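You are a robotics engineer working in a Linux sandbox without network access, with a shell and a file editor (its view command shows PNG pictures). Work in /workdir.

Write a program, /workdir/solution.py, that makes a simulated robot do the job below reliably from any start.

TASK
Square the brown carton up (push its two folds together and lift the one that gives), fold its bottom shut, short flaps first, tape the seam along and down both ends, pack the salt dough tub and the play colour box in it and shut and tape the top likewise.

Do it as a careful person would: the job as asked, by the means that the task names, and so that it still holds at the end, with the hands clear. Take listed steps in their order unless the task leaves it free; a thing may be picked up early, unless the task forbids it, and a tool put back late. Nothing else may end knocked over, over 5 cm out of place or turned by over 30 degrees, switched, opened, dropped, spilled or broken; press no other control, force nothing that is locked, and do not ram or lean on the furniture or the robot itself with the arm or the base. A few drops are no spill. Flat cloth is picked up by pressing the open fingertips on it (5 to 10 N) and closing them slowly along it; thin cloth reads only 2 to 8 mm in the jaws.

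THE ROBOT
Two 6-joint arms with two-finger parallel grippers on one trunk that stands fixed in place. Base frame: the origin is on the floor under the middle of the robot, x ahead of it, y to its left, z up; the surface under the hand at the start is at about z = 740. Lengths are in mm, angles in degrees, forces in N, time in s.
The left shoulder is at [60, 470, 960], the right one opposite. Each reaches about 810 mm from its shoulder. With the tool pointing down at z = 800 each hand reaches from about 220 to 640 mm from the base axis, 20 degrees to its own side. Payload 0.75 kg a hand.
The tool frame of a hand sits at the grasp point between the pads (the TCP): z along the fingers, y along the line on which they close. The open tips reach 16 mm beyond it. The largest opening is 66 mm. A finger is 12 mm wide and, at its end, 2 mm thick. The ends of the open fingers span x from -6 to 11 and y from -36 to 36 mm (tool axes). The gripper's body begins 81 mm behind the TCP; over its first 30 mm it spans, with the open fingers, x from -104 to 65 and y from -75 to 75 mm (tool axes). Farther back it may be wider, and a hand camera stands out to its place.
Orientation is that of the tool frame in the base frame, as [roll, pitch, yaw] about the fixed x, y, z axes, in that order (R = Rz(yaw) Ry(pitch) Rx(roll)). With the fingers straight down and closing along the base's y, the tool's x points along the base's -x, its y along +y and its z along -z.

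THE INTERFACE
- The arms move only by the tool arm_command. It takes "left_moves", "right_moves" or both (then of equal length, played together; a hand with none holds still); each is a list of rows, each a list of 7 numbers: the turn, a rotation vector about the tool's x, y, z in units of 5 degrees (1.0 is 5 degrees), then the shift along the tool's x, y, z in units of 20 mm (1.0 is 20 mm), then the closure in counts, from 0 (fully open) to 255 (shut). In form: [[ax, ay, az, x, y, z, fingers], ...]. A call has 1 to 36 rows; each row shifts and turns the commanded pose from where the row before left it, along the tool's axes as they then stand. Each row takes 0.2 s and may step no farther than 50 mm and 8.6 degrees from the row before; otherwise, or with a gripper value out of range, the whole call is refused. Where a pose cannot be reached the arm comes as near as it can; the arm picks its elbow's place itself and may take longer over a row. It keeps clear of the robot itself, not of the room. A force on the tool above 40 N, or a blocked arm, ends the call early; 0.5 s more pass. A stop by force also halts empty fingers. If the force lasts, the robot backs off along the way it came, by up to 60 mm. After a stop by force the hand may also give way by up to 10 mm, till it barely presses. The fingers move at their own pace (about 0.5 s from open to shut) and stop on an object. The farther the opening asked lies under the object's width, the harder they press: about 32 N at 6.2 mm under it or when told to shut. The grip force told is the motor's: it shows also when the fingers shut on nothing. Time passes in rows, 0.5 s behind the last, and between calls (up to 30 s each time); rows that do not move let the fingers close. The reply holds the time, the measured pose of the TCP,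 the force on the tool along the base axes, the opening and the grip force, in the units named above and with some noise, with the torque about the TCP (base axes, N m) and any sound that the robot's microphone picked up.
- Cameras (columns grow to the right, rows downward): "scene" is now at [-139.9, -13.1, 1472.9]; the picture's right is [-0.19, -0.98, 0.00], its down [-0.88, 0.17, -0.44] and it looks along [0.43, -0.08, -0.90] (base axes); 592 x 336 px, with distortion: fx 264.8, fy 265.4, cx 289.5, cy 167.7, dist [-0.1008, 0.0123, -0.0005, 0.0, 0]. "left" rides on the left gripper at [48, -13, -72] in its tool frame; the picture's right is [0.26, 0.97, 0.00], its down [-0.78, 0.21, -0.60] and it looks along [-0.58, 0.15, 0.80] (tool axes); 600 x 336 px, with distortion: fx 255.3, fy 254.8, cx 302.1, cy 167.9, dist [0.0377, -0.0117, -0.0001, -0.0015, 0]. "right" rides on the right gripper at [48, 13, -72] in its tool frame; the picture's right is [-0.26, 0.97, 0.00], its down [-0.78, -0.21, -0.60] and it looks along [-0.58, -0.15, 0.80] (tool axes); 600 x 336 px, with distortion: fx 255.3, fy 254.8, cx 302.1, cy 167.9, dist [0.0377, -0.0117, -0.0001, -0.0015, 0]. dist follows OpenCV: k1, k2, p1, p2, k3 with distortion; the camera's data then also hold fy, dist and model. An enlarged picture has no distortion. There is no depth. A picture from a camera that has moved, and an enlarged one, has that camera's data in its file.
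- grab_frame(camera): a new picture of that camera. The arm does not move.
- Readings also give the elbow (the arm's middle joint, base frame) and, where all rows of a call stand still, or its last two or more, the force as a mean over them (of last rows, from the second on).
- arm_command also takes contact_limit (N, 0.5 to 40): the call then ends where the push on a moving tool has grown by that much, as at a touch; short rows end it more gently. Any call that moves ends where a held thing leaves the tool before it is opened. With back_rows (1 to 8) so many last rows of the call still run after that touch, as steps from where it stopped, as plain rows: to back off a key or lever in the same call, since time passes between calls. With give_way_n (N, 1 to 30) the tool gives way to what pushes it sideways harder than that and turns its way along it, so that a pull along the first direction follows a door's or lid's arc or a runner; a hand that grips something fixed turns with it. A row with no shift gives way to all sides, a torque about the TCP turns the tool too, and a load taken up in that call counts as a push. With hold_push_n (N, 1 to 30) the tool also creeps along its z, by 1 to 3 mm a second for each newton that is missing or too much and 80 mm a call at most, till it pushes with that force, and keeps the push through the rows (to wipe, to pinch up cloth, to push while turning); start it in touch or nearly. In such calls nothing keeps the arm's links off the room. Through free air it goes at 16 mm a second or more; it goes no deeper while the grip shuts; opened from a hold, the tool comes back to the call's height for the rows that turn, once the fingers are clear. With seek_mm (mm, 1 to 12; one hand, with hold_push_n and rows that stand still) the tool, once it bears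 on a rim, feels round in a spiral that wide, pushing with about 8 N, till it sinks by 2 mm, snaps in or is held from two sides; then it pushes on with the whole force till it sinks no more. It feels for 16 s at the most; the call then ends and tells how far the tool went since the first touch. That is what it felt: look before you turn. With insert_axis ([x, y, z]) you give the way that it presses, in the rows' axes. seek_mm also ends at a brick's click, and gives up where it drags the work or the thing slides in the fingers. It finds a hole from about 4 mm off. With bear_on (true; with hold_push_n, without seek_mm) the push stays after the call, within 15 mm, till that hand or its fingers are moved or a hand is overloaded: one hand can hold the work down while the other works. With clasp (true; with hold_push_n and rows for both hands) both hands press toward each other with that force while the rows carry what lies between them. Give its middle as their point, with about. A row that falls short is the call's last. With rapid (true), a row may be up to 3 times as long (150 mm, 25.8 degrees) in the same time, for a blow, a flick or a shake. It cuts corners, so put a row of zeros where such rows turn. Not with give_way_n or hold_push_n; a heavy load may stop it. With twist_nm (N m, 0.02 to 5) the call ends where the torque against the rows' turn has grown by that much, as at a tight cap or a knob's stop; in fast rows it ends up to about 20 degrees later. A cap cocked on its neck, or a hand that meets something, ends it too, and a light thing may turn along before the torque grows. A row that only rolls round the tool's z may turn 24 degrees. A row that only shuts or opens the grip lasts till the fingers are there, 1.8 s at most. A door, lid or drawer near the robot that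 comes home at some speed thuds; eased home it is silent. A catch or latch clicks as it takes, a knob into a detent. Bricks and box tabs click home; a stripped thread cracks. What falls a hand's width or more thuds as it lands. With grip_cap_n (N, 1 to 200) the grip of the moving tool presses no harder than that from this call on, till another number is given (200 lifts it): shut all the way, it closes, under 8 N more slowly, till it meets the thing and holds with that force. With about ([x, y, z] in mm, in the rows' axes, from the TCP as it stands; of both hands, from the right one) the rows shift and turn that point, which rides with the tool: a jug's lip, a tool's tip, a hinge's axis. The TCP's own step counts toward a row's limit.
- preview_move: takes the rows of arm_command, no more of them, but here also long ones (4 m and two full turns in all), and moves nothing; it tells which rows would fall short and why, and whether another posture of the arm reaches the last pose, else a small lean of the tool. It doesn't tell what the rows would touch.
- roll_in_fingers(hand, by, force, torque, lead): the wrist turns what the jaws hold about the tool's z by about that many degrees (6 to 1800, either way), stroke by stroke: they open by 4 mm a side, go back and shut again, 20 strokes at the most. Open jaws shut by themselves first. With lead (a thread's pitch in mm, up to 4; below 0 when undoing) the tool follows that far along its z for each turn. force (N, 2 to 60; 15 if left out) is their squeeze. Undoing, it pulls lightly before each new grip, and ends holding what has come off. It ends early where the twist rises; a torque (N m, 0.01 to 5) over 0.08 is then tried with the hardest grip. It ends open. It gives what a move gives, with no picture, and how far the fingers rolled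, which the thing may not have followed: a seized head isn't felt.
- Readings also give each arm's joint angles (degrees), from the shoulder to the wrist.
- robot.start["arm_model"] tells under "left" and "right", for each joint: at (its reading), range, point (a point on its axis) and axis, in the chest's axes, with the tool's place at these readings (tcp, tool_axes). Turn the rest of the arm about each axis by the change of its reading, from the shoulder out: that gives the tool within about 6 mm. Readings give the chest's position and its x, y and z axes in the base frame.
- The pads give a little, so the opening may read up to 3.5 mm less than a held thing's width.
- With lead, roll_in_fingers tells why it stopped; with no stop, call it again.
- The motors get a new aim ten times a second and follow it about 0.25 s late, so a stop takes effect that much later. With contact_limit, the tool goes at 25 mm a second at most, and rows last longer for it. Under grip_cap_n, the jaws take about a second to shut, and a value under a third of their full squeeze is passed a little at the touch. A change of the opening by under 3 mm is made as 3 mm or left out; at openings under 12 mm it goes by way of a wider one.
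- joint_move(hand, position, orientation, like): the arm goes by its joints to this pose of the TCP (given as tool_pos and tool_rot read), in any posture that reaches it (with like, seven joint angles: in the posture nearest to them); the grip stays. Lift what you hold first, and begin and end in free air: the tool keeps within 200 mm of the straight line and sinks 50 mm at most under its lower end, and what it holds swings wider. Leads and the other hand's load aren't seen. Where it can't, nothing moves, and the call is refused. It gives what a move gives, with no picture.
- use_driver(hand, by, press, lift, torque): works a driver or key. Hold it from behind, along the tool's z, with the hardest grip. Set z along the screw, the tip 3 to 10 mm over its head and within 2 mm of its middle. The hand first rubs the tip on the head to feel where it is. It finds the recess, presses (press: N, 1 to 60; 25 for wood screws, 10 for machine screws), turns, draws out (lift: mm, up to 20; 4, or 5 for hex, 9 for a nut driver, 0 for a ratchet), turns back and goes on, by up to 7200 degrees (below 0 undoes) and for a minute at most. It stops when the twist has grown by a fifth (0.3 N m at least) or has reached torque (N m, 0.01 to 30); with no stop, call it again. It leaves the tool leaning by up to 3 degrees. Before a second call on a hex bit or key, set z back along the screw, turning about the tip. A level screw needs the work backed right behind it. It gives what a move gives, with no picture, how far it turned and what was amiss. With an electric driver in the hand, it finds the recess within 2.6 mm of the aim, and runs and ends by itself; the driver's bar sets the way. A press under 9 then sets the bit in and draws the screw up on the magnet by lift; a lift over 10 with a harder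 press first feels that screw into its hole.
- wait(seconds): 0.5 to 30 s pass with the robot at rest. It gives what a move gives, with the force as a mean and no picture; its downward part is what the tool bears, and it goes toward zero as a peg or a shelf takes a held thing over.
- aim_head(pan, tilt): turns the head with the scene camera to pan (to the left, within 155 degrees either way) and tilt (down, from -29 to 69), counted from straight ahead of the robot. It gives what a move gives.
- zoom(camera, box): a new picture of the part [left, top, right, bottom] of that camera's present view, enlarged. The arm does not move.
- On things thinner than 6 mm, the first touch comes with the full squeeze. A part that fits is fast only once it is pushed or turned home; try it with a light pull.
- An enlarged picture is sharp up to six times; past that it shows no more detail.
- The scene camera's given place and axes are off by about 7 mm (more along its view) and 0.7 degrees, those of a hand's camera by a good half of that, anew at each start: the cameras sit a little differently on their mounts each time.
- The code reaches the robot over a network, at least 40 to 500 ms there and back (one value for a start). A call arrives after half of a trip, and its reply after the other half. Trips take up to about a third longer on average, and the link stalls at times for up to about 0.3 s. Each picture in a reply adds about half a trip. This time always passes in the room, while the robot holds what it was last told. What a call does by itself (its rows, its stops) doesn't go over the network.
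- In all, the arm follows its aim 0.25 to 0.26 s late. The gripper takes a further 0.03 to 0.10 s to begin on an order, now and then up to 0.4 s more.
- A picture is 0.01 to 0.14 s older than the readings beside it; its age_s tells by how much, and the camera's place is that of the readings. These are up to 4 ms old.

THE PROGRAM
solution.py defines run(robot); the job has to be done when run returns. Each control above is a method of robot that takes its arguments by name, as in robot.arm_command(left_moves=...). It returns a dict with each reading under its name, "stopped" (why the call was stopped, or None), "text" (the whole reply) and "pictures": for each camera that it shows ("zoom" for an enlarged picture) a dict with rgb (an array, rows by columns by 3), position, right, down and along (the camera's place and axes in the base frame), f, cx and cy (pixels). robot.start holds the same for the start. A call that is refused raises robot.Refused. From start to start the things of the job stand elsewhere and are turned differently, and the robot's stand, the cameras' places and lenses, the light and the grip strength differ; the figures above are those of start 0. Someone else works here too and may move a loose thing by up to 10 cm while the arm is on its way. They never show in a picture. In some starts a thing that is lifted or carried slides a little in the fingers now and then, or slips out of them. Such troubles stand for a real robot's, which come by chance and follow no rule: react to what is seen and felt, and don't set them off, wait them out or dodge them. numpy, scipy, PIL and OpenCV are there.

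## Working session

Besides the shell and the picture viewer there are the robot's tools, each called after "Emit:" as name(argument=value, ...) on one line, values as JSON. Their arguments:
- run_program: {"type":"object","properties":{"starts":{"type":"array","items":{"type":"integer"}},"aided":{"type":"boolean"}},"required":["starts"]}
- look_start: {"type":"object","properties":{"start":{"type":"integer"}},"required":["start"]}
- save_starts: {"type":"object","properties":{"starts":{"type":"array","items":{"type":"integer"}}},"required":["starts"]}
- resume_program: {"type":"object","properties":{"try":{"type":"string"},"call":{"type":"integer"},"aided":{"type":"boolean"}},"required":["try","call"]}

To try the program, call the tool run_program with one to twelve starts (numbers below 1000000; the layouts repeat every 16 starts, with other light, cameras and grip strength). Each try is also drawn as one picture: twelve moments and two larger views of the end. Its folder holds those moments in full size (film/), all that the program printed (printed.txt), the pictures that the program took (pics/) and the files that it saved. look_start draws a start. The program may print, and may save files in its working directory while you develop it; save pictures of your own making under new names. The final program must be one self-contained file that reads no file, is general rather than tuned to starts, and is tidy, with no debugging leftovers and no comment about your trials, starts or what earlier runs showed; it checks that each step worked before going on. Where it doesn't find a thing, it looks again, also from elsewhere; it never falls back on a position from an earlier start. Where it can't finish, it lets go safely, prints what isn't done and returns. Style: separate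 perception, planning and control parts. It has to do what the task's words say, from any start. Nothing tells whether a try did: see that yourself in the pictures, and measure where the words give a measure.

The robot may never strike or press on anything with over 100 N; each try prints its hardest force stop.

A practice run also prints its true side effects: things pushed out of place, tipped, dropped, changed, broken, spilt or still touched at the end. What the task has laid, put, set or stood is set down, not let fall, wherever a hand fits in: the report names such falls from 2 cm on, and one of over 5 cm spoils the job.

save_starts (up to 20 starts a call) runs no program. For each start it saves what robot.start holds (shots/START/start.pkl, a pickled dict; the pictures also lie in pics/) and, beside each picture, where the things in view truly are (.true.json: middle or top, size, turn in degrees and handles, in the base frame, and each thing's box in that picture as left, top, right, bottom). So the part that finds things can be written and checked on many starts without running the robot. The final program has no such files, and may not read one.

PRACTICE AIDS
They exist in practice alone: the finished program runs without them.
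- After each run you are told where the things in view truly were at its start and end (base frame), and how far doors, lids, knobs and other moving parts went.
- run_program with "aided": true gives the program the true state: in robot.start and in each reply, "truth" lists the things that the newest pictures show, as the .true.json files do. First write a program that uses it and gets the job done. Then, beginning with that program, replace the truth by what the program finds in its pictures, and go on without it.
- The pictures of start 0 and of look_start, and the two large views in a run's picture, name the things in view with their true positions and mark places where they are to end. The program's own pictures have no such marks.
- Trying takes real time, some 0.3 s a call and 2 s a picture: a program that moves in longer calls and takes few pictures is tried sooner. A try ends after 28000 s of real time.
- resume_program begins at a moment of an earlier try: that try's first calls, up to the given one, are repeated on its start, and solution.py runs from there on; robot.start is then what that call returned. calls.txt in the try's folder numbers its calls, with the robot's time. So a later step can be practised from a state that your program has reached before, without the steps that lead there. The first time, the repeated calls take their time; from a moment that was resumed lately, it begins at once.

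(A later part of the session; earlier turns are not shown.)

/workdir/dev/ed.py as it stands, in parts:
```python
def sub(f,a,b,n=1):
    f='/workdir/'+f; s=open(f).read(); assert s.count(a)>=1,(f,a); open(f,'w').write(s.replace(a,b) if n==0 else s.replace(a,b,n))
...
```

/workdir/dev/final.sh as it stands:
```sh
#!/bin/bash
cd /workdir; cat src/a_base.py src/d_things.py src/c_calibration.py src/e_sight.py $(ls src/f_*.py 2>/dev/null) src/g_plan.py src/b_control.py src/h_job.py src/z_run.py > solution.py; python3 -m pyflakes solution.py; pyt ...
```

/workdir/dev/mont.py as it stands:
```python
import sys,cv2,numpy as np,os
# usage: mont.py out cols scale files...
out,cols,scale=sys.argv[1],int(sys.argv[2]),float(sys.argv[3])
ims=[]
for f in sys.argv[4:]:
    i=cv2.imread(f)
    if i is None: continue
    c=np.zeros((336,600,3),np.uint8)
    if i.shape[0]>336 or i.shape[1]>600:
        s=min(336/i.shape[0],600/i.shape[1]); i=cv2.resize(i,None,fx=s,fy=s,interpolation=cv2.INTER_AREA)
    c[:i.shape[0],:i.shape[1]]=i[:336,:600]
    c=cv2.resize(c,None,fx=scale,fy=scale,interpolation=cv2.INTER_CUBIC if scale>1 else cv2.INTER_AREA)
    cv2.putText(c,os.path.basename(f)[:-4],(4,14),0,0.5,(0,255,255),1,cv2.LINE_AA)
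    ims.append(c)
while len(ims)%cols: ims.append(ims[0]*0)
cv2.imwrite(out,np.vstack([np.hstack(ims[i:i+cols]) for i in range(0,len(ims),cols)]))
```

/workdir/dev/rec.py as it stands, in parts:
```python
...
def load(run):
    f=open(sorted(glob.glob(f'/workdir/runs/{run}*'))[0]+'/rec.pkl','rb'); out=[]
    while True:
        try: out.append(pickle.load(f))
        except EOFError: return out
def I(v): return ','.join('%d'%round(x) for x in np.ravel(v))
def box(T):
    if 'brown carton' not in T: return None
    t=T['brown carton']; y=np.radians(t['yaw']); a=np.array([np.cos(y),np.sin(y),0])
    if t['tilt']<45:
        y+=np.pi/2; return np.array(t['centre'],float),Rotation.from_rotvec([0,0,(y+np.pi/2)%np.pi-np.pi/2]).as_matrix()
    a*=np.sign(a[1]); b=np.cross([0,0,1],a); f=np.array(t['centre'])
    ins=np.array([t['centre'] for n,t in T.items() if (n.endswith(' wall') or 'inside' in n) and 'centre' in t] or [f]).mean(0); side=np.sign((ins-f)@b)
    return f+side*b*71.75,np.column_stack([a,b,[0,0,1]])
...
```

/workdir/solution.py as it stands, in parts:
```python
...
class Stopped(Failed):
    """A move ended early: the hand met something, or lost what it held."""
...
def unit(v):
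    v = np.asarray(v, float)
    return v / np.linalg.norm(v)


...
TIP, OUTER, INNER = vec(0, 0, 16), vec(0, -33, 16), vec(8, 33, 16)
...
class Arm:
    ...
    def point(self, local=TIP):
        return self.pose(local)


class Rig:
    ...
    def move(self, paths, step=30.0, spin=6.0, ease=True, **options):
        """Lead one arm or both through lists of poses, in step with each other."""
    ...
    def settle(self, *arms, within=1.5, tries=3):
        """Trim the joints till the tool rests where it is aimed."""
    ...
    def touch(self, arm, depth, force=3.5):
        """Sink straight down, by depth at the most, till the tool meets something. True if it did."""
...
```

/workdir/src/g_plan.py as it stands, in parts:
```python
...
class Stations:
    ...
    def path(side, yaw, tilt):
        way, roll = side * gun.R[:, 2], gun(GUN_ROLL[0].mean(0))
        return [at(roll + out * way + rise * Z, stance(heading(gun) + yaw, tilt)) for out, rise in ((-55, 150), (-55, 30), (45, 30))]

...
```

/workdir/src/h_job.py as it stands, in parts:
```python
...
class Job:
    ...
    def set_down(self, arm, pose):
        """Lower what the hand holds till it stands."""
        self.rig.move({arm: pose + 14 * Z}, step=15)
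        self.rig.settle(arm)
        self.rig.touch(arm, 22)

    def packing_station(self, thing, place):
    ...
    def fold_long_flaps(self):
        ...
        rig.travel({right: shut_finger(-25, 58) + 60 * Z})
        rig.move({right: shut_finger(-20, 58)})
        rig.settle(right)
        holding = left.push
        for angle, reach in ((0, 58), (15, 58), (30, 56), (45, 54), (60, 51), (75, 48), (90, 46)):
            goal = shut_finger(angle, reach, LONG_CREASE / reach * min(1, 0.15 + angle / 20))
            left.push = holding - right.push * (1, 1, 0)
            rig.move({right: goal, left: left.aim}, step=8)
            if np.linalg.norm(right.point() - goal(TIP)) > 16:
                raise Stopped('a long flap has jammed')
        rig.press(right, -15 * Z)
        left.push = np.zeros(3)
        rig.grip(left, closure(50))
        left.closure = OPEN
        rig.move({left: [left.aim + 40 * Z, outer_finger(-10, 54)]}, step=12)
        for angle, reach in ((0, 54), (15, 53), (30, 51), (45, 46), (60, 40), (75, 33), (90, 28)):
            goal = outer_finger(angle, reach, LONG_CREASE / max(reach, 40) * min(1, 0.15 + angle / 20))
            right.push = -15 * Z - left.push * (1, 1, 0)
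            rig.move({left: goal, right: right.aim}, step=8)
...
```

```bash
cd /workdir; cat > dev/inside.py <<'E'
"""inside.py run first last: contents in the carton's frame"""
import sys; sys.path.insert(0,'/workdir/dev')
from rec import *
run,a,b=sys.argv[1],int(sys.argv[2]),int(sys.argv[3]); T={}; last=None
for r in load(run):
    if 'brown carton' in r['truth']: T={k:v for k,v in T.items() if 'carton' not in k or 'flap' in k}
    T.update(r['truth'])
    if not a<=r['n']<=b: continue
    B=box(T); p0,R0=B
    s=f"B{I(p0)},{np.degrees(np.arctan2(R0[1,0],R0[0,0])):.0f}"
    for n,t in T.items():
        if 'tub' in n and 'salt' in n or 'colour box' in n:
            s+=f" | {n[:8]} {I(R0.T@(np.array(t['centre'])-p0))} t{t['tilt']:.0f}"+('' if n in r['truth'] else '?')
    m=r['arms']['left']; s+=f" L{I(R0.T@(m['p']+m['R'][:,2]*16-p0))} o{m['op']:.0f} F{I(R0.T@m['F'])}"
    print(r['n'],r['stack'][0] if r['stack'] else '',s,r['heard'][:10],'STOP' if r['stopped'] else '')
E
python3 dev/inside.py 138_start12 392 476
```

```text
392 stow:2223 B343,37,790,87 | salt dou 285,13,166 t1 | play col 265,-109,-25 t0 L281,7,179 o53 F-1,1,-6  
393 see_carton:2184 B343,37,790,87 | salt dou 285,13,166 t1 | play col 265,-109,-25 t0 L281,7,179 o53 F-1,1,-6  
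394 stow:2226 B343,37,790,87 | salt dou 44,-12,180 t16 | play col 265,-109,-25 t0 L39,-18,191 o53 F14,8,-6  
395 stow:2227 B343,37,790,87 | salt dou 43,-12,70 t16 | play col 265,-109,-25 t0 L39,-18,82 o53 F-2,-2,2  
396 stow:2228 B343,37,790,87 | salt dou 46,-17,71 t17 | play col 265,-109,-25 t0 L42,-23,83 o53 F11,6,-2  
397 stow:2228 B343,37,790,87 | salt dou 44,-17,72 t16 | play col 265,-109,-25 t0 L40,-23,84 o53 F12,6,-2  
398 set_down:1568 B343,37,790,87 | salt dou 42,-18,12 t16 | play col 265,-109,-25 t0 L39,-24,23 o53 F-2,-1,1  
399 set_down:1569 B343,37,790,87 | salt dou 46,-17,10 t17 | play col 265,-109,-25 t0 L42,-23,22 o53 F1,0,1  
400 set_down:1569 B343,37,790,87 | salt dou 45,-16,8 t17 | play col 265,-109,-25 t0 L41,-23,20 o53 F-7,-4,-6  
401 set_down:1569 B343,37,790,87 | salt dou 43,-17,14 t16 | play col 265,-109,-25 t0 L39,-24,25 o53 F0,0,-6  
402 set_down:1570 B343,37,790,87 | salt dou 35,-21,8 t14 | play col 265,-109,-25 t0 L32,-27,20 o53 F-2,-2,2  
403 let_go:1563 B343,37,790,87 | salt dou 37,-20,-11 t0 | play col 265,-109,-25 t0 L33,-28,19 o66 F4,2,2  
404 stow:2231 B343,37,790,87 | salt dou 37,-20,-11 t0 | play col 265,-109,-25 t0 L33,-26,175 o66 F0,1,-5  
405 rest:1524 B343,37,790,87 | salt dou 37,-20,-11 t0 | play col 265,-109,-25 t0 L33,-26,176 o66 F0,0,-5  
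406 rest:1525 B343,37,790,87 | salt dou 37,-20,-11 t0 | play col 265,-109,-25 t0 L304,29,199 o66 F-4,-8,1  
407 rest:1527 B343,37,790,87 | salt dou 37,-20,-11 t0 | play col 265,-109,-25 t0 L304,30,199 o66 F1,2,-2  
408 see_carton:2184 B343,37,790,87 | salt dou 37,-20,-11 t0 | play col 265,-109,-25 t0 L304,30,199 o66 F1,2,-2  
409 attempt:2238 B343,37,790,87 | salt dou 37,-20,-11 t0 | play col 265,-109,-25 t0 L304,30,199 o66 F1,2,-2  
410  B343,37,790,87 | salt dou 37,-20,-11 t0 | play col 265,-109,-25 t0 L304,30,200 o66 F2,4,-3  
411 see_carton:2184 B343,37,790,87 | salt dou 37,-20,-11 t0 | play col 265,-109,-25 t0 L304,30,200 o66 F2,4,-3  
412 find:1507 B343,37,790,87 | salt dou 37,-20,-11 t0 | play col 265,-109,-25 t0 L304,30,200 o66 F2,4,-3  
413 pick:1539 B343,37,790,87 | salt dou 37,-20,-11 t0 | play col 265,-109,-25 t0 L269,-112,57 o66 F-1,8,2  
414 pick:1540 B343,37,790,87 | salt dou 37,-20,-11 t0 | play col 265,-109,-25 t0 L269,-112,57 o66 F-1,8,2  
415 pick:1546 B343,37,790,87 | salt dou 37,-20,-11 t0 | play col 265,-109,-25 t0 L240,-111,29 o66 F-2,-1,3  
416 pick:1547 B343,37,790,87 | salt dou 37,-20,-11 t0 | play col 265,-109,-25 t0 L241,-111,-18 o66 F1,3,2  
417 pick:1548 B343,37,790,87 | salt dou 37,-20,-11 t0 | play col 265,-109,-25 t0 L245,-113,-16 o66 F-1,1,-4  
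418 pick:1548 B343,37,790,87 | salt dou 37,-20,-11 t0 | play col 265,-109,-25 t0 L243,-115,-15 o66 F1,-1,-4  
419 pick:1548 B343,37,790,87 | salt dou 37,-20,-11 t0 | play col 265,-109,-25 t0 L242,-113,-15 o66 F-3,-8,-4  
420 pick:1550 B343,37,790,87 | salt dou 37,-20,-11 t0 | play col 265,-109,-25 t0 L242,-112,-15 o44 F-2,-6,0  
421 stow:2223 B343,37,790,87 | salt dou 37,-20,-11 t0 | play col 267,-109,159 t0 L243,-112,169 o44 F0,0,-7  
422 see_carton:2184 B343,37,790,87 | salt dou 37,-20,-11 t0 | play col 267,-109,159 t0 L243,-112,169 o44 F0,0,-7  
423 stow:2226 B343,37,790,87 | salt dou 37,-20,-11 t0 | play col -12,-5,168 t1 L-15,-28,176 o44 F12,7,-4  
424 stow:2227 B343,37,790,87 | salt dou 37,-20,-11 t0 | play col -13,-4,58 t1 L-15,-28,66 o44 F0,-2,3  
425 stow:2228 B343,37,790,87 | salt dou 37,-20,-11 t0 | play col -12,-5,58 t1 L-15,-29,66 o44 F0,0,-6  
426 stow:2228 B343,37,790,87 | salt dou 37,-20,-11 t0 | play col -12,-6,60 t0 L-15,-30,69 o44 F0,0,-6  
427 set_down:1568 B343,37,790,87 | salt dou 34,-20,-11 t6 | play col -20,-7,9 t1 L-23,-30,18 o44 F-1,1,8  
428 set_down:1569 B343,37,790,87 | salt dou 33,-20,-11 t7 | play col -21,-7,9 t1 L-24,-30,18 o44 F0,2,14  
429 set_down:1569 B343,37,790,87 | salt dou 33,-20,-11 t8 | play col -22,-7,8 t1 L-24,-30,17 o44 F-3,1,18  
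430 set_down:1569 B343,37,790,87 | salt dou 34,-20,-11 t8 | play col -22,-6,8 t1 L-24,-30,17 o44 F-7,1,23  
431 set_down:1570 B339,61,790,92 | salt dou 25,-25,-7 t35 | play col -40,-8,-5 t1 L-43,-32,3 o44 F2,0,-6  STOP
432 let_go:1563 B339,58,790,93 | salt dou 42,-24,-11 t0 | play col -39,-8,-18 t0 L-44,-31,7 o57 F-5,-2,-5  
433 stow:2231 B338,46,790,92 | salt dou 41,-23,-11 t0 | play col -41,-7,-18 t0 L-46,-25,165 o57 F0,0,-5  
434 rest:1524 B338,46,790,92 | salt dou 41,-23,-11 t0 | play col -41,-7,-18 t0 L-46,-24,165 o66 F-1,-1,-5  
435 rest:1525 B338,46,790,92 | salt dou 41,-23,-11 t0 | play col -41,-7,-18 t0 L277,-8,170 o66 F-5,-6,0  
436 rest:1527 B338,46,790,92 | salt dou 41,-23,-11 t0 | play col -41,-7,-18 t0 L295,-1,198 o66 F4,4,-3  
437 see_carton:2184 B338,46,790,92 | salt dou 41,-23,-11 t0 | play col -41,-7,-18 t0 L295,-1,198 o66 F4,4,-3  
438 attempt:2238 B338,46,790,92 | salt dou 41,-23,-11 t0 | play col -41,-7,-18 t0 L295,-1,198 o66 F4,4,-3  
439  B338,46,790,92 | salt dou 41,-23,-11 t0 | play col -41,-7,-18 t0 L295,-1,200 o66 F4,6,-3  
440 see_carton:2184 B338,46,790,92 | salt dou 41,-23,-11 t0 | play col -41,-7,-18 t0 L295,-1,200 o66 F4,6,-3  
441 drag:1762 B338,46,790,92 | salt dou 41,-23,-11 t0 | play col -41,-7,-18 t0 L92,3,153 o66 F9,5,-2  
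442 drag:1763 B338,46,790,92 | salt dou 41,-23,-11 t0 | play col -41,-7,-18 t0 L93,4,88 o66 F0,-2,3  
443 drag:1766 B336,45,790,91 | salt dou 41,-23,-11 t0 | play col -41,-8,-18 t0 L95,4,87 o2 F-1,-2,5  
444 drag:1769 B345,-108,791,132 | salt dou 41,-24,-11 t1 | play col -41,-8,-18 t0 L95,6,87 o2 F18,-7,-3  
445 let_go:1563 B345,-108,790,132 | salt dou 41,-23,-11 t0 | play col -41,-8,-18 t0 L93,7,89 o40 F5,-2,0  
446 leave_flap:1774 B345,-108,790,132 | salt dou 41,-23,-11 t0 | play col -41,-8,-18 t0 L93,8,168 o40 F17,-7,-5  
447 rest:1524 B345,-108,790,132 | salt dou 41,-23,-11 t0 | play col -41,-8,-18 t0 L93,8,168 o40 F16,-7,-4  
448 rest:1525 B345,-108,790,132 | salt dou 41,-23,-11 t0 | play col -41,-8,-18 t0 L344,-289,200 o40 F-9,-2,2  
449 see_carton:2184 B345,-108,790,132 | salt dou 41,-23,-11 t0 | play col -41,-8,-18 t0 L344,-289,200 o40 F-9,-2,2  
450  B345,-108,790,132 | salt dou 41,-23,-11 t0 | play col -41,-8,-18 t0 L344,-289,200 o40 F-7,-2,2  
451 drag:1762 B345,-108,790,132 | salt dou 41,-23,-11 t0 | play col -41,-8,-18 t0 L345,-289,200 o40 F-6,-2,1  
452 drag:1763 B345,-108,790,132 | salt dou 41,-23,-11 t0 | play col -41,-8,-18 t0 L345,-289,200 o40 F-6,-3,1  
453 drag:1764 B345,-108,790,132 | salt dou 41,-23,-11 t0 | play col -41,-8,-18 t0 L345,-289,200 o40 F-6,-2,2  
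454 drag:1764 B345,-108,790,132 | salt dou 41,-23,-11 t0 | play col -41,-8,-18 t0 L345,-289,200 o40 F-6,-1,1  
455 drag:1764 B345,-108,790,132 | salt dou 41,-23,-11 t0 | play col -41,-8,-18 t0 L345,-289,200 o40 F-6,-2,2  
456 drag:1766 B347,-110,790,133 | salt dou 42,-24,-11 t0 | play col -40,-7,-18 t0 L343,-295,200 o40 F-5,-2,1  
457 drag:1769 B348,-111,791,133 | salt dou 41,-23,-12 t0 | play col -40,-7,-17 t1 L344,-295,199 o40 F-5,-1,1  
458 crease_short_flaps:1784 B347,-113,790,132 | salt dou 42,-24,-11 t0 | play col -41,-8,-18 t0 L350,-291,200 o40 F-4,-1,0  
459 crease_short_flaps:1785 B347,-113,790,132 | salt dou 42,-24,-11 t0 | play col -41,-8,-18 t0 L350,-291,200 o40 F-4,-1,-1  
460 crease_short_flaps:1786 B346,-113,790,132 | salt dou 41,-24,-11 t0 | play col -42,-9,-18 t0 L350,-291,200 o40 F-4,-1,0  
461 crease_short_flaps:1787 B346,-113,790,132 | salt dou 41,-24,-11 t0 | play col -42,-9,-18 t0 L350,-291,200 o40 F-4,-1,0  
462 let_go:1563 B346,-113,790,132 | salt dou 41,-24,-11 t0 | play col -42,-9,-18 t0 L350,-291,200 o40 F-4,1,0  
463 leave_flap:1774 B346,-113,790,132 | salt dou 41,-24,-11 t0 | play col -42,-9,-18 t0 L350,-292,200 o40 F-3,-1,0  
464 drag:1762 B346,-113,790,132 | salt dou 41,-24,-11 t0 | play col -42,-9,-18 t0 L350,-291,200 o40 F-4,0,0  
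465 drag:1763 B346,-113,790,132 | salt dou 41,-24,-11 t0 | play col -42,-9,-18 t0 L350,-292,200 o40 F-3,0,-1  
466 drag:1764 B346,-113,790,132 | salt dou 41,-24,-11 t0 | play col -42,-9,-18 t0 L350,-292,200 o40 F-2,-1,0  
467 drag:1766 B347,-114,790,133 | salt dou 42,-24,-11 t0 | play col -40,-8,-18 t0 L346,-298,200 o40 F-2,0,0  
468 drag:1769 B347,-114,790,133 | salt dou 41,-23,-11 t1 | play col -41,-7,-18 t0 L346,-298,200 o40 F-2,0,0  
469 crease_short_flaps:1784 B347,-114,790,133 | salt dou 41,-23,-11 t0 | play col -40,-8,-18 t0 L346,-298,200 o40 F-3,0,0  
470 crease_short_flaps:1785 B347,-114,790,133 | salt dou 41,-23,-11 t0 | play col -40,-8,-18 t0 L347,-298,200 o40 F-2,0,1  
471 crease_short_flaps:1786 B347,-114,790,133 | salt dou 41,-23,-11 t0 | play col -40,-8,-18 t0 L347,-298,200 o40 F-1,0,-1  
472 crease_short_flaps:1787 B348,-114,790,133 | salt dou 42,-24,-11 t1 | play col -40,-7,-18 t0 L347,-297,200 o40 F-2,-1,0  
473 let_go:1563 B347,-113,790,132 | salt dou 41,-23,-11 t0 | play col -41,-8,-18 t0 L351,-291,200 o40 F-2,0,0  
474 leave_flap:1774 B347,-113,790,132 | salt dou 41,-23,-11 t0 | play col -41,-8,-18 t0 L351,-291,200 o40 F-2,-1,0  
475 rest:1524 B347,-113,790,132 | salt dou 41,-23,-11 t0 | play col -41,-8,-18 t0 L351,-291,200 o40 F-2,0,0  
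476 rest:1525 B347,-113,790,132 | salt dou 41,-23,-11 t0 | play col -41,-8,-18 t0 L351,-291,200 o40 F-1,0,0  
```

```bash
cd /workdir; python3 dev/mont.py view/m.png 2 1.0 runs/138_start12/0508_backoff.png runs/138_start12/0514_backoff.png runs/138_start12/film/10_753s.png runs/138_start12/film/11_767s.png; grep -n "inside" -A22 src/e_sight.py | head -60; cat src/d_things.py | head -60
```

```text
69:        inside = window[mask] if mask.any() else np.zeros(1)
70:        return float((inside > 0.2).mean()), float((inside < -0.2).mean())
71-
72-    def fill_print(self, size, near=None):
73-        """Take no notice of specks of other colours, up to this size in mm."""
74-        point = self.view.at_height(self.view.size / 2, TABLE)[0] if near is None else near
75-        distance = (point - self.view.pose.p) @ self.view.pose.R[:, 2]
76-        width = 2 * int(size * self.view.focal[0] / np.clip(distance, 90, 1000) / 2) + 3
77-        self.weights = cv2.morphologyEx(self.weights, cv2.MORPH_CLOSE,
78-                                        cv2.getStructuringElement(cv2.MORPH_ELLIPSE, (width, width)))
79-
80-    def overrule(self, solids, weight):
81-        window, mask = self.outline(solids)
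82-        window[mask] = weight
83-
84-    def discount(self, backdrop):
85-        """Take no notice of the colour where an earlier view from the same place showed it already."""
86-        mapping = backdrop.view.matrix() @ backdrop.view.pose.R.T @ self.view.pose.R @ np.linalg.inv(self.view.matrix())
87-        before = cv2.warpPerspective(cv2.dilate(backdrop.weights, np.ones((3, 3))), mapping, self.weights.shape[::-1],
88-                                     flags=cv2.WARP_INVERSE_MAP | cv2.INTER_LINEAR, borderValue=-1)
89-        self.weights[(before > -0.2) & (self.weights > 0)] = 0
90-
91-    def blobs(self, z, least_area):
92-        """Where the patches of the colour lie, if they are at height z and as large as that (in mm2)."""
--
317:    def inside(self, thing, carton):
318-        """Whether the tub or the box shows within the open carton."""
319-        mouth = placed(carton, [block((-LENGTH / 2, -WIDTH / 2, RIM), (LENGTH / 2, WIDTH / 2, RIM))])
320-        return Evidence(self.zoom(mouth), self.tints['scene'], thing.colours).share(mouth)[0] > 0.012
321-
322-    def gun_hold(self, tool, guess):
323-        """The pose of the tool in the frame of the gun that hangs from it."""
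324-        return held_gun(self.zoom(placed(tool * guess.inverse(), GUN_RED + GUN_TAPE), 22), self.tints['scene'], tool, guess)
325-
326-    def fallen_gun(self):
327-        """The pose of the gun, whichever way up it rests; None if the head does not see it."""
328-        gun = fallen_gun(self.zoom([UNDER_GUN], 0), self.tints['scene'])[0]
329-        gun, shows = gun and fallen_gun(self.zoom(placed(gun, GUN_RED + GUN_TAPE), 30), self.tints['scene']) or (None, False)
330-        return gun if shows else None
331-
332-    def note_backdrop(self, table_map):
333-        """Remember where the leaflets behind the work are printed in the carton's colour."""
334-        self.backdrop = Evidence(self.zoom([BEHIND], 0), self.tints['scene'], ['card'])
335-        self.backdrop.overrule([block((0, -900, TABLE), (table_map.back(-250, 0) + 4, 900, TABLE))], -1)
336-
337-    def table_map(self, places):
338-        own = [solid for thing, place in places.items() for solid in placed(place, thing.body)]
339-        views = [self.view('scene')] + [self.zoom([ZONES[zone]], 0) for zone in ('middle', 'left')]


# ======================================================================== the things' shapes

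TABLE = 740.0
LENGTH, WIDTH, HEIGHT, FLAP, BOARD = 200.0, 140.0, 96.0, 70.0, 3.5
LONG_CREASE, SHORT_CREASE = 380.0, 260.0
TUB_RADIUS, TUB_HEIGHT, BOX_SIZE = 28.0, 63.0, vec(95, 45, 50)
ROLLER, ROLLER_RADIUS = vec(141.5, -50.5, 0), 12.0


def block(low, high):
    return np.array([[x, y, z] for x in (low[0], high[0]) for y in (low[1], high[1]) for z in (low[2], high[2])], float)


def cylinder(x, y, radius, low, high):
    return np.array([[x + radius * cosd(a), y + radius * sind(a), z] for a in range(0, 360, 15) for z in (low, high)])


def placed(pose, solids):
    return [solid @ pose.R.T + pose.p for solid in solids]


def upright(x, y, yaw=0.0, z=TABLE):
    return Pose((x, y, z), about_z(yaw))


def heading(pose):
    return np.degrees(np.arctan2(pose.R[1, 0], pose.R[0, 0]))


def close_to(one, other, distance, angle):
    return np.linalg.norm((one.p - other.p)[:2]) < distance and abs(wrap(heading(one) - heading(other))) < angle


class Thing:
    """A thing that lies on the table: its body, and the coloured parts that it is known by."""

    def __init__(self, name, body, colours, marks, anchor, symmetry, zone, printed=False):
        self.name, self.body, self.colours, self.marks = name, body, colours, marks or body
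        self.anchor, self.symmetry, self.zone, self.printed = vec(*anchor), symmetry, zone, printed


TUB = Thing('salt dough tub', [cylinder(0, 0, TUB_RADIUS, 0, TUB_HEIGHT)], ['purple'],
            [cylinder(0, 0, TUB_RADIUS, TUB_HEIGHT - 9, TUB_HEIGHT)], (0, 0, 60), None, 'left')
BOX = Thing('play colour box', [block(BOX_SIZE * (-0.5, -0.5, 0), BOX_SIZE * (0.5, 0.5, 1))], ['yellow'],
            None, (0, 0, 28), 180, 'left', printed=True)
FLAT_CARTON = Thing('brown carton', [block((-118, -240, 3), (118, 100, 9))], ['card'], None, (0, -70, 6), 180, 'middle')
GUN_MIDDLE, GUN_WEIGHT, RED = 29.0, 4.5, ['red', 'glossy red']
GUN_HANDLE, GUN_TOE, GUN_CENTRE = vec(-50, -18, -5), vec(150, -18, -29), vec(15, -5, -3)
GUN_RED = [block((-154, -28, -16), (-31, -8, 16)), cylinder(35, 10, 35.5, 25, 28)]
GUN_ROLL = [cylinder(35, 10, 52, -24, 26)]
GUN_TAPE = [np.vstack([cylinder(*ROLLER[:2], ROLLER_RADIUS, -24, 24), [(80, 35, -24), (80, 35, 24)]])]
GUN_NOSE = [block((80, -63, -29), (154, -26, 25))]
GUN = Thing('tape gun', placed(Pose(GUN_MIDDLE * Z), GUN_RED + GUN_ROLL + GUN_NOSE), RED,
            placed(Pose(GUN_MIDDLE * Z), GUN_RED), (-93, -18, 33), 360, 'right')
FALLEN_GUN, GUN_TAIL = copy(GUN), vec(-115, -18, -5)
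GUN_PLATE = [np.array([(x, y, -GUN_MIDDLE) for x, y in ((-45, -35), (-45, 22), (60, 30), (154, -45), (141, -63))], float)]
GUN_RESTS = [Pose(height * Z, about_y(-pitch) @ turn(roll * X)) for height, pitch, roll in (
    (GUN_MIDDLE, 0, 0), (GUN_MIDDLE, 0, 180), (46, 7, 90), (51, 18, -90), (62, 0, -90), (76, -25, -90), (86, -48, -90))]
```

View /workdir/view/m.png

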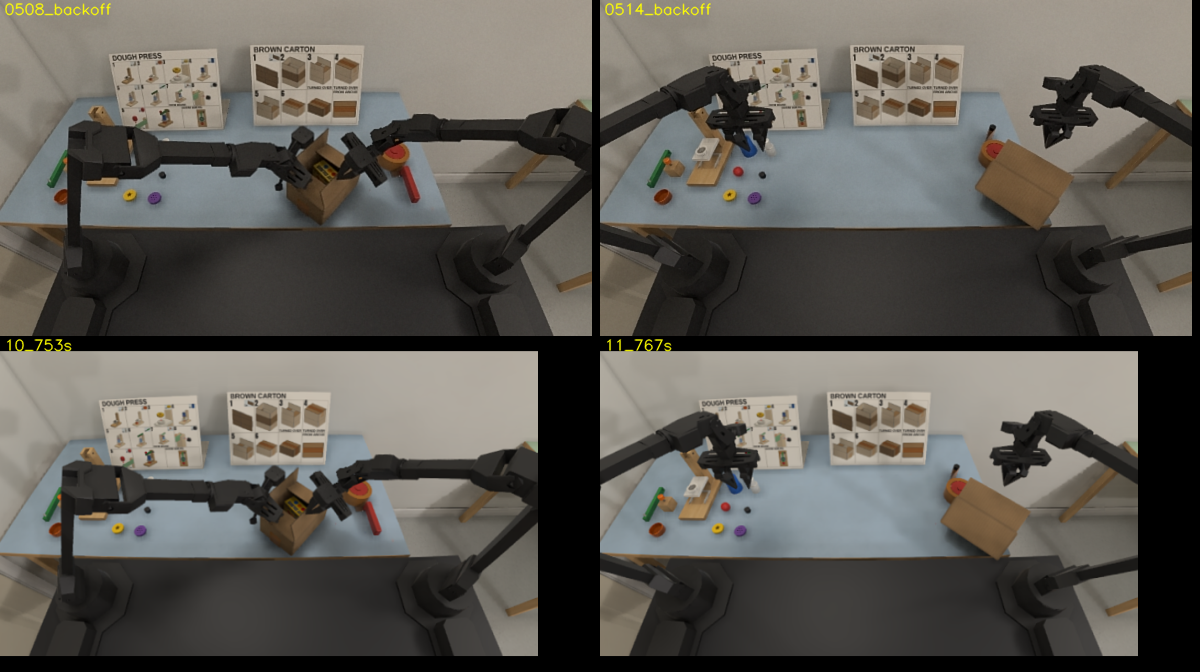

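```bash
cd /workdir; for r in 138_start11 138_start14 138_start15 129_start7 129_start8; do echo $r; python3 dev/inside.py $r 300 700 | grep -E "set_down|let_go" | grep -E "o(5[0-9]|4[3-6]|66)" | awk '{$1=$1};1' | sed 's/salt dou/T/; s/play col/X/; s/set_down/sd/' | head -14; done
```

```text
138_start11
479 sd:1568 B344,32,790,88 | T 49,-20,9 t16 | X 162,76,-25 t0 L45,-21,21 o53 F2,0,1
480 sd:1570 B345,32,790,88 | T 47,-20,-6 t15 | X 162,77,-25 t0 L44,-21,6 o53 F-1,0,-1 STOP
481 let_go:1563 B345,32,790,88 | T 51,-19,-8 t10 | X 162,77,-25 t0 L44,-20,6 o66 F-4,-3,0
516 sd:1568 B341,-8,790,88 | T 56,-18,-11 t0 | X -12,-15,1 t1 L-12,-29,10 o44 F-2,-1,2
517 sd:1569 B341,-8,790,88 | T 56,-18,-11 t0 | X -12,-15,-4 t0 L-12,-29,4 o44 F13,6,1
518 sd:1570 B341,-8,790,88 | T 56,-18,-11 t0 | X -14,-16,-18 t0 L-15,-30,-9 o44 F1,0,0 STOP
519 let_go:1563 B341,-8,790,88 | T 57,-18,-11 t0 | X -11,-16,-20 t5 L-14,-29,-10 o58 F9,5,0
630 let_go:1563 B341,-116,790,134 | T 58,-18,-11 t0? | X -10,-17,-20 t4 L74,6,54 o66 F2,3,12
138_start14
435 sd:1568 B353,27,790,91 | T 51,-19,8 t16 | X 188,47,-25 t0 L49,-21,20 o54 F3,1,2
436 sd:1570 B353,27,790,91 | T 52,-19,-6 t16 | X 188,47,-25 t0 L49,-21,6 o54 F2,0,0 STOP
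437 let_go:1563 B353,27,790,91 | T 55,-18,-8 t11 | X 188,47,-25 t0 L49,-20,6 o66 F-4,-3,-1
471 sd:1568 B348,9,790,90 | T 61,-16,-11 t0 | X -8,-12,-7 t0 L-7,-30,3 o44 F0,0,3
472 sd:1569 B348,9,790,90 | T 61,-16,-11 t0 | X -8,-10,-6 t0 L-6,-28,4 o44 F-12,-6,-6
473 sd:1569 B348,9,790,90 | T 61,-16,-11 t0 | X -10,-11,-2 t0 L-8,-28,8 o44 F9,4,1
474 sd:1569 B348,9,790,90 | T 61,-16,-11 t0 | X -10,-10,-5 t0 L-9,-28,5 o44 F7,3,2
475 sd:1570 B348,9,790,90 | T 61,-16,-11 t0 | X -10,-11,-18 t0 L-9,-29,-8 o44 F4,1,-1 STOP
476 let_go:1563 B348,9,790,90 | T 61,-16,-11 t0 | X -7,-10,-20 t5 L-9,-28,-8 o57 F-5,-2,-1
138_start15
409 sd:1568 B368,30,790,89 | T 47,-18,9 t15 | X 232,-91,-25 t0 L43,-18,22 o54 F-2,-1,2
410 sd:1570 B368,30,790,89 | T 46,-19,-6 t15 | X 232,-91,-25 t0 L43,-19,6 o54 F1,1,0 STOP
411 let_go:1563 B368,30,790,89 | T 50,-18,-8 t10 | X 232,-91,-25 t0 L43,-18,6 o66 F-4,-2,0
458 sd:1568 B367,15,790,88 | T 55,-15,-11 t0 | X -10,-12,-3 t0 L-11,-23,6 o44 F-1,-2,3
459 sd:1570 B367,15,790,88 | T 55,-15,-11 t0 | X -11,-12,-18 t0 L-12,-24,-9 o44 F-6,-4,2 STOP
460 let_go:1563 B367,15,790,88 | T 61,-17,-11 t0 | X -9,-13,-20 t5 L-12,-23,-10 o57 F-1,0,-1
129_start7
482 sd:1420 B400,39,790,89 | T 44,-19,15 t16 | X 274,-62,-25 t0 L35,-25,28 o53 F-2,-2,1
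483 sd:1421 B400,39,790,89 | T 46,-18,10 t16 | X 274,-62,-25 t0 L37,-24,23 o53 F-4,0,2
484 sd:1422 B400,39,790,89 | T 46,-18,-6 t16 | X 274,-62,-25 t0 L38,-24,7 o53 F3,2,0 STOP
485 let_go:1415 B400,39,790,89 | T 50,-17,-8 t10 | X 274,-62,-25 t0 L38,-24,7 o66 F4,3,0
535 sd:1420 B376,37,790,89 | T 57,-14,-11 t0 | X -11,-12,2 t0 L-17,-32,7 o44 F0,-1,3
536 sd:1422 B375,37,790,89 | T 57,-15,-11 t0 | X -12,-14,-18 t0 L-18,-33,-12 o44 F-1,0,6
537 let_go:1415 B376,37,790,89 | T 66,-16,-11 t0 | X -10,-13,-20 t5 L-17,-31,-16 o57 F0,-1,2
129_start8
564 sd:1420 B412,34,790,88 | T 45,-15,11 t16 | X 231,-73,-25 t0 L42,-28,22 o53 F-2,-2,2
565 sd:1421 B412,34,790,88 | T 45,-16,8 t16 | X 231,-73,-25 t0 L43,-28,19 o53 F1,1,1
566 sd:1422 B412,34,790,88 | T 45,-16,-6 t16 | X 231,-73,-25 t0 L43,-29,5 o53 F-7,-6,2 STOP
567 let_go:1415 B412,34,790,88 | T 48,-15,-8 t10 | X 231,-73,-25 t0 L43,-27,5 o66 F2,3,-1
620 sd:1420 B382,31,791,88 | T 54,-14,-12 t1 | X -13,-10,-6 t1 L-13,-36,5 o44 F-1,-1,3
621 sd:1421 B381,32,791,87 | T 53,-14,-12 t1 | X -14,-10,-9 t0 L-14,-36,2 o44 F10,8,1
622 sd:1421 B382,32,790,87 | T 53,-13,-11 t0 | X -13,-10,-8 t0 L-13,-36,3 o44 F9,6,1
623 sd:1422 B382,32,790,87 | T 53,-13,-11 t1 | X -15,-12,-18 t0 L-15,-39,-7 o44 F1,1,0 STOP
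624 let_go:1415 B382,32,790,87 | T 56,-14,-11 t1 | X -12,-13,-19 t5 L-14,-38,-7 o57 F2,1,0
```

```bash
cd /workdir; for r in 138_start11 138_start14 138_start15 129_start7 129_start8 138_start12; do echo $r; python3 dev/rec.py $r 100 800 r | grep fold_long | awk '{print $2,$5,$6}' | sed 's/fold_long_flaps://' | awk '{c[$1]++; l[NR]=$0; k[NR]=$1} END{for(i=1;i<=NR;i++) if(c[k[i]]>=12 && !(f)) {f=k[i]}; for(i=1;i<=NR;i++) if(k[i]==f){split(l[i],a," "); printf "%s %s | ",a[2],a[3]}; print ""}'; done; python3 dev/rec.py 138_start15 100 800 l | grep fold_long | tail -14
```

```text
138_start11
e0,1,-2 F-1,10,-2 | e-2,1,-2 F-2,15,0 | e-4,0,-2 F-3,6,6 | e-6,-1,-2 F-3,2,8 | e-6,-2,-2 F-2,0,10 | e-6,-2,-3 F-4,-1,8 | e-5,-1,-1 F-2,-2,10 | e-2,-1,-2 F-1,8,-1 | e-2,0,-3 F-1,13,2 | e-3,1,-2 F-1,14,3 | e-3,0,-3 F-2,2,7 | e-3,-2,-3 F-1,0,7 | e-4,-2,-2 F0,3,7 | e-4,-2,-2 F-1,-1,11 | 
138_start14
e-1,2,-2 F-1,9,-2 | e-4,2,-2 F-3,15,1 | e-6,0,0 F-3,4,7 | e-6,0,0 F-3,2,9 | e-6,-1,-1 F-5,-1,8 | e-6,0,-1 F-2,-2,9 | e-5,0,-1 F-4,-1,11 | e-1,-1,-1 F-1,8,0 | e-1,1,-2 F-3,14,0 | e-1,0,-1 F-2,12,3 | e-1,1,0 F-1,1,8 | e-1,-1,0 F-1,-1,8 | e-1,-2,-2 F-2,4,7 | e-1,-2,1 F-2,-6,6 | 
138_start15
e0,2,-2 F-1,9,-2 | e-1,3,-3 F0,15,1 | e-1,1,-2 F-2,4,7 | e-1,0,-2 F-2,2,8 | e-1,-1,-2 F0,-1,8 | e-1,-1,-1 F0,-3,8 | e-1,0,-1 F-2,0,12 | e1,0,0 F-2,10,-1 | e1,1,-1 F-1,13,2 | e0,-1,-1 F-1,10,4 | e0,-1,0 F-1,2,8 | e0,-3,1 F-2,-1,9 | e0,-3,0 F-1,2,7 | e0,-3,0 F-1,-5,7 | 
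129_start7
e-2,0,0 F1,8,-3 | e-4,0,-1 F-1,14,1 | e-4,0,0 F-2,6,6 | e-5,-1,0 F-2,1,9 | e-5,-1,0 F-1,0,8 | e-5,-2,0 F-1,-2,8 | e-5,-1,-1 F-2,0,10 | e0,-1,2 F-1,9,0 | e-1,1,1 F-1,13,1 | e-2,0,2 F-2,12,5 | e-2,-1,2 F-1,2,9 | e-2,-2,3 F-2,-1,8 | e-2,-2,2 F0,3,8 | e-1,-1,0 F-2,-4,7 | 
129_start8
e-2,1,1 F0,10,-2 | e-5,2,0 F-1,14,-1 | e-7,0,0 F-2,7,4 | e-7,0,1 F-3,2,8 | e-7,-2,0 F-2,0,8 | e-7,-3,-1 F-2,-2,8 | e-5,-2,-1 F-3,-1,9 | e0,2,3 F0,8,-1 | e-1,2,3 F-1,13,2 | e0,-1,3 F-2,9,4 | e0,-1,4 F-2,2,9 | e0,-2,4 F0,-1,8 | e1,-1,4 F0,6,7 | e1,1,2 F-2,-5,7 | 
138_start12
e-2,0,-1 F-2,10,-3 | e-5,1,-1 F-2,14,1 | e-5,0,0 F-2,4,7 | e-5,0,1 F-2,2,8 | e-4,-2,1 F-2,0,9 | e-4,-1,-2 F-1,-2,8 | e-4,-1,-1 F-1,-2,9 | e-2,0,1 F-2,12,0 | e-3,3,1 F-3,19,6 | e-1,4,3 F-2,22,12 | e-2,5,11 F-6,22,30 | e-2,11,23 F-1,4,2 | 
541 fold_long_flaps:1843 B364,-117,790,134 L70,-52,50 e-1,3,0 F6,-4,4
542 fold_long_flaps:1846 B364,-118,790,134 L71,-53,50 e-1,3,0 F5,-3,3
543 fold_long_flaps:1848 B364,-118,790,134 L70,-53,50 e-1,3,0 F2,-1,-1
544 fold_long_flaps:1850 B364,-118,790,134 L72,-46,105 e0,6,3 F0,0,-5
545 fold_long_flaps:1854 B364,-118,790,134 L73,-36,107 e1,6,3 F12,-5,0
546 fold_long_flaps:1854 B363,-117,790,134 L72,-24,106 e1,5,3 F12,-10,1
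547 fold_long_flaps:1854 B363,-117,790,134 L72,-8,100 e2,8,3 F10,-10,5
548 fold_long_flaps:1854 B363,-117,790,134 L73,5,90 e2,14,3 F8,-8,6
549 fold_long_flaps:1854 B363,-117,790,134 L74,14,76 e4,19,1 F-5,0,8
550 fold_long_flaps:1854 B363,-117,790,134 L76,15,62 e6,21,-2 F-5,3,7
551 fold_long_flaps:1854 B363,-117,790,134 L77,11,53 e7,20,-3 F-2,5,11
552 fold_long_flaps:1855 B363,-117,790,134 L77,11,53 e7,20,-3 F-4,5,15
553 fold_long_flaps:1857 B363,-117,790,134 L77,11,53 e7,20,-3 F-4,6,13
554 fold_long_flaps:1858 B363,-117,790,134 L78,11,53 e7,20,-3 F3,3,17
```

```bash
cd /workdir; cat dev/ed.py; python3 - <<'E'
import sys; sys.path.insert(0,'dev')
from ed import *
sub('src/h_job.py','''        self.rig.move({arm: pose + 14 * Z}, step=15)
        self.rig.settle(arm)
        self.rig.touch(arm, 22)
''','''        self.rig.move({arm: pose + 12 * Z}, step=12)
        self.rig.touch(arm, 28)
''')
sub('src/h_job.py','''            if np.linalg.norm(right.point() - goal(TIP)) > 16:
                raise Stopped('a long flap has jammed')
''','''            lag = (goal(TIP) - right.point()) @ unit(right.push)
            if lag > (3 if np.linalg.norm(right.force) > 23 else 9):
                raise Stopped('a long flap has jammed')
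''')
E
cat dev/final.sh dev/b.sh; dev/final.sh; wc solution.py
```

```text
def sub(f,a,b,n=1):
    f='/workdir/'+f; s=open(f).read(); assert s.count(a)>=1,(f,a); open(f,'w').write(s.replace(a,b) if n==0 else s.replace(a,b,n))
def between(f,a,b,new):
    """replace from the first a up to (not including) the next b"""
    f='/workdir/'+f; s=open(f).read(); i=s.index(a); j=len(s) if b is None else s.index(b,i+len(a)); open(f,'w').write(s[:i]+new+s[j:])
#!/bin/bash
cd /workdir; cat src/a_base.py src/d_things.py src/c_calibration.py src/e_sight.py $(ls src/f_*.py 2>/dev/null) src/g_plan.py src/b_control.py src/h_job.py src/z_run.py > solution.py; python3 -m pyflakes solution.py; python3 -m py_compile solution.py; wc -l solution.py
#!/bin/bash
# build the debugging version: b.sh ["run-prefixes" ck|- -] [until]; an experiment(job) or extra hooks may be given in $X (a file)
cd /workdir; st=""; if [ -n "$1" ] && [ "$1" != - ]; then for p in $1; do for d in runs/$p*; do [ -f $d/ck_$2.txt ] || continue; read n s < $d/ck_$2.txt; st="$st $s"; echo -n "$(basename $d):$n  "; done; done; echo; fi
{ cat src/a_base.py src/d_things.py src/c_calibration.py src/e_sight.py $(ls src/f_*.py 2>/dev/null) src/g_plan.py src/b_control.py src/h_job.py dev/dbg2.py dev/hooks.py $X; echo "STATE='$st'.split()"; echo "UNTIL=${3:-None}"; } > solution.py; python3 -m pyflakes solution.py 2>/dev/null | grep -v "unable to detect\|redefinition\|imported but"; python3 -m py_compile solution.py
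2267 solution.py
  2267  13822 113129 solution.py
python3.13: No module named pyflakes
```

Emit:
run_program(starts=[28])

```text
start 28: the program ran to its end; ended at 1222 s after 661 calls; force stops 0; side effects: none; picture: runs/139_start28/film.png
truly, at the start (base frame, mm): brown carton middle [403.0, 5.0, 742.0], turned -90.0 degrees; salt dough tub middle [442.0, 196.0, 771.0], turned 13.0 degrees; brown carton inside top [361.0, 5.0, 813.0], turned -90.0 degrees; play colour box middle [466.0, 296.0, 765.0], turned -91.0 degrees; brown carton back bottom flap middle [319.0, -135.0, 751.0], turned to 0.0 degrees (shut 90.0, open 0.0); brown carton front bottom flap middle [319.0, 5.0, 742.0], turned to 0.0 degrees (shut 90.0, open 0.0); brown carton left bottom flap middle [323.0, 35.0, 748.0], turned to 0.0 degrees (shut 90.0, open 0.0); brown carton back wall middle [403.0, -135.0, 751.0], turned to 178.0 degrees (shut 90.0, open 0.0); brown carton left wall middle [403.0, 35.0, 748.0], turned to 2.0 degrees (shut 90.0, open 0.0); brown carton left top flap middle [483.0, 35.0, 748.0], turned to 0.0 degrees (shut 90.0, open 0.0); brown carton back top flap middle [487.0, -135.0, 751.0], turned to 0.0 degrees (shut 90.0, open 0.0); brown carton front top flap middle [487.0, 5.0, 742.0], turned to 0.0 degrees (shut 90.0, open 0.0); noodle die middle [328.0, 450.0, 747.0], turned 90.0 degrees; pin cap middle [423.0, 450.0, 749.0], turned 90.0 degrees
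truly, at the end (base frame, mm): brown carton middle [394.0, -63.0, 790.0], turned -46.0 degrees; play colour box middle [358.0, -112.0, 770.0], turned 42.0 degrees; noodle die middle [328.0, 450.0, 747.0], turned 90.0 degrees; red tape gun middle [451.0, -376.0, 769.0], turned 2.0 degrees; pin cap middle [423.0, 450.0, 749.0], turned 90.0 degrees; brown carton right top flap middle [389.0, -164.0, 833.0], turned to 91.2 degrees (shut 90.0, open 0.0); brown carton back top flap middle [320.0, -142.0, 838.0], turned to 90.1 degrees (shut 90.0, open 0.0); brown carton right wall middle [415.0, -188.0, 790.0], turned to 87.6 degrees (shut 90.0, open 0.0); brown carton back wall middle [295.0, -167.0, 790.0], turned to 92.4 degrees (shut 90.0, open 0.0); star die middle [338.0, 540.0, 747.0], turned 90.0 degrees; press piston middle [528.0, 445.0, 777.0], turned 90.0 degrees; lever knob middle [433.0, 540.0, 757.0], turned 90.0 degrees; brown carton front top flap middle [368.0, -88.0, 838.0], turned to 90.3 degrees (shut 90.0, open 0.0); press barrel middle [538.0, 535.0, 775.0], turned 90.0 degrees; brown carton left top flap middle [299.0, -67.0, 834.0], turned to 90.0 degrees (shut 90.0, open 0.0); brown carton front bottom flap middle [368.0, -88.0, 742.0], turned to 90.0 degrees (shut 90.0, open 0.0)
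truly, parts that move: brown carton back bottom flap turns from 90 (shut) to 0 (open) degrees: 0 at the start, -11.3 to 90.3 on the way, 90 at the end; brown carton front bottom flap turns from 90 (shut) to 0 (open) degrees: 0 at the start, 0 to 90.4 on the way, 90 at the end; brown carton left bottom flap turns from 90 (shut) to 0 (open) degrees: 0 at the start, -0.6 to 97.3 on the way, 89.7 at the end; brown carton back wall turns from 90 (shut) to 0 (open) degrees: 178 at the start, 45 to 178 on the way, 92.4 at the end; brown carton left wall turns from 90 (shut) to 0 (open) degrees: 2 at the start, 2 to 135 on the way, 87.6 at the end; brown carton left top flap turns from 90 (shut) to 0 (open) degrees: 0 at the start, -2.3 to 90.4 on the way, 90 at the end; brown carton back top flap turns from 90 (shut) to 0 (open) degrees: 0 at the start, -1.7 to 90.4 on the way, 90.1 at the end; brown carton front top flap turns from 90 (shut) to 0 (open) degrees: 0 at the start, -1.7 to 90.4 on the way, 90.3 at the end
The carton is packed, and taped at the bottom and the top.
```

```bash
cd /workdir; rm -rf bak/src_139; cp -r src bak/src_139; X="dev/x_full.py" dev/b.sh - -
```

```text
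(no output)
```

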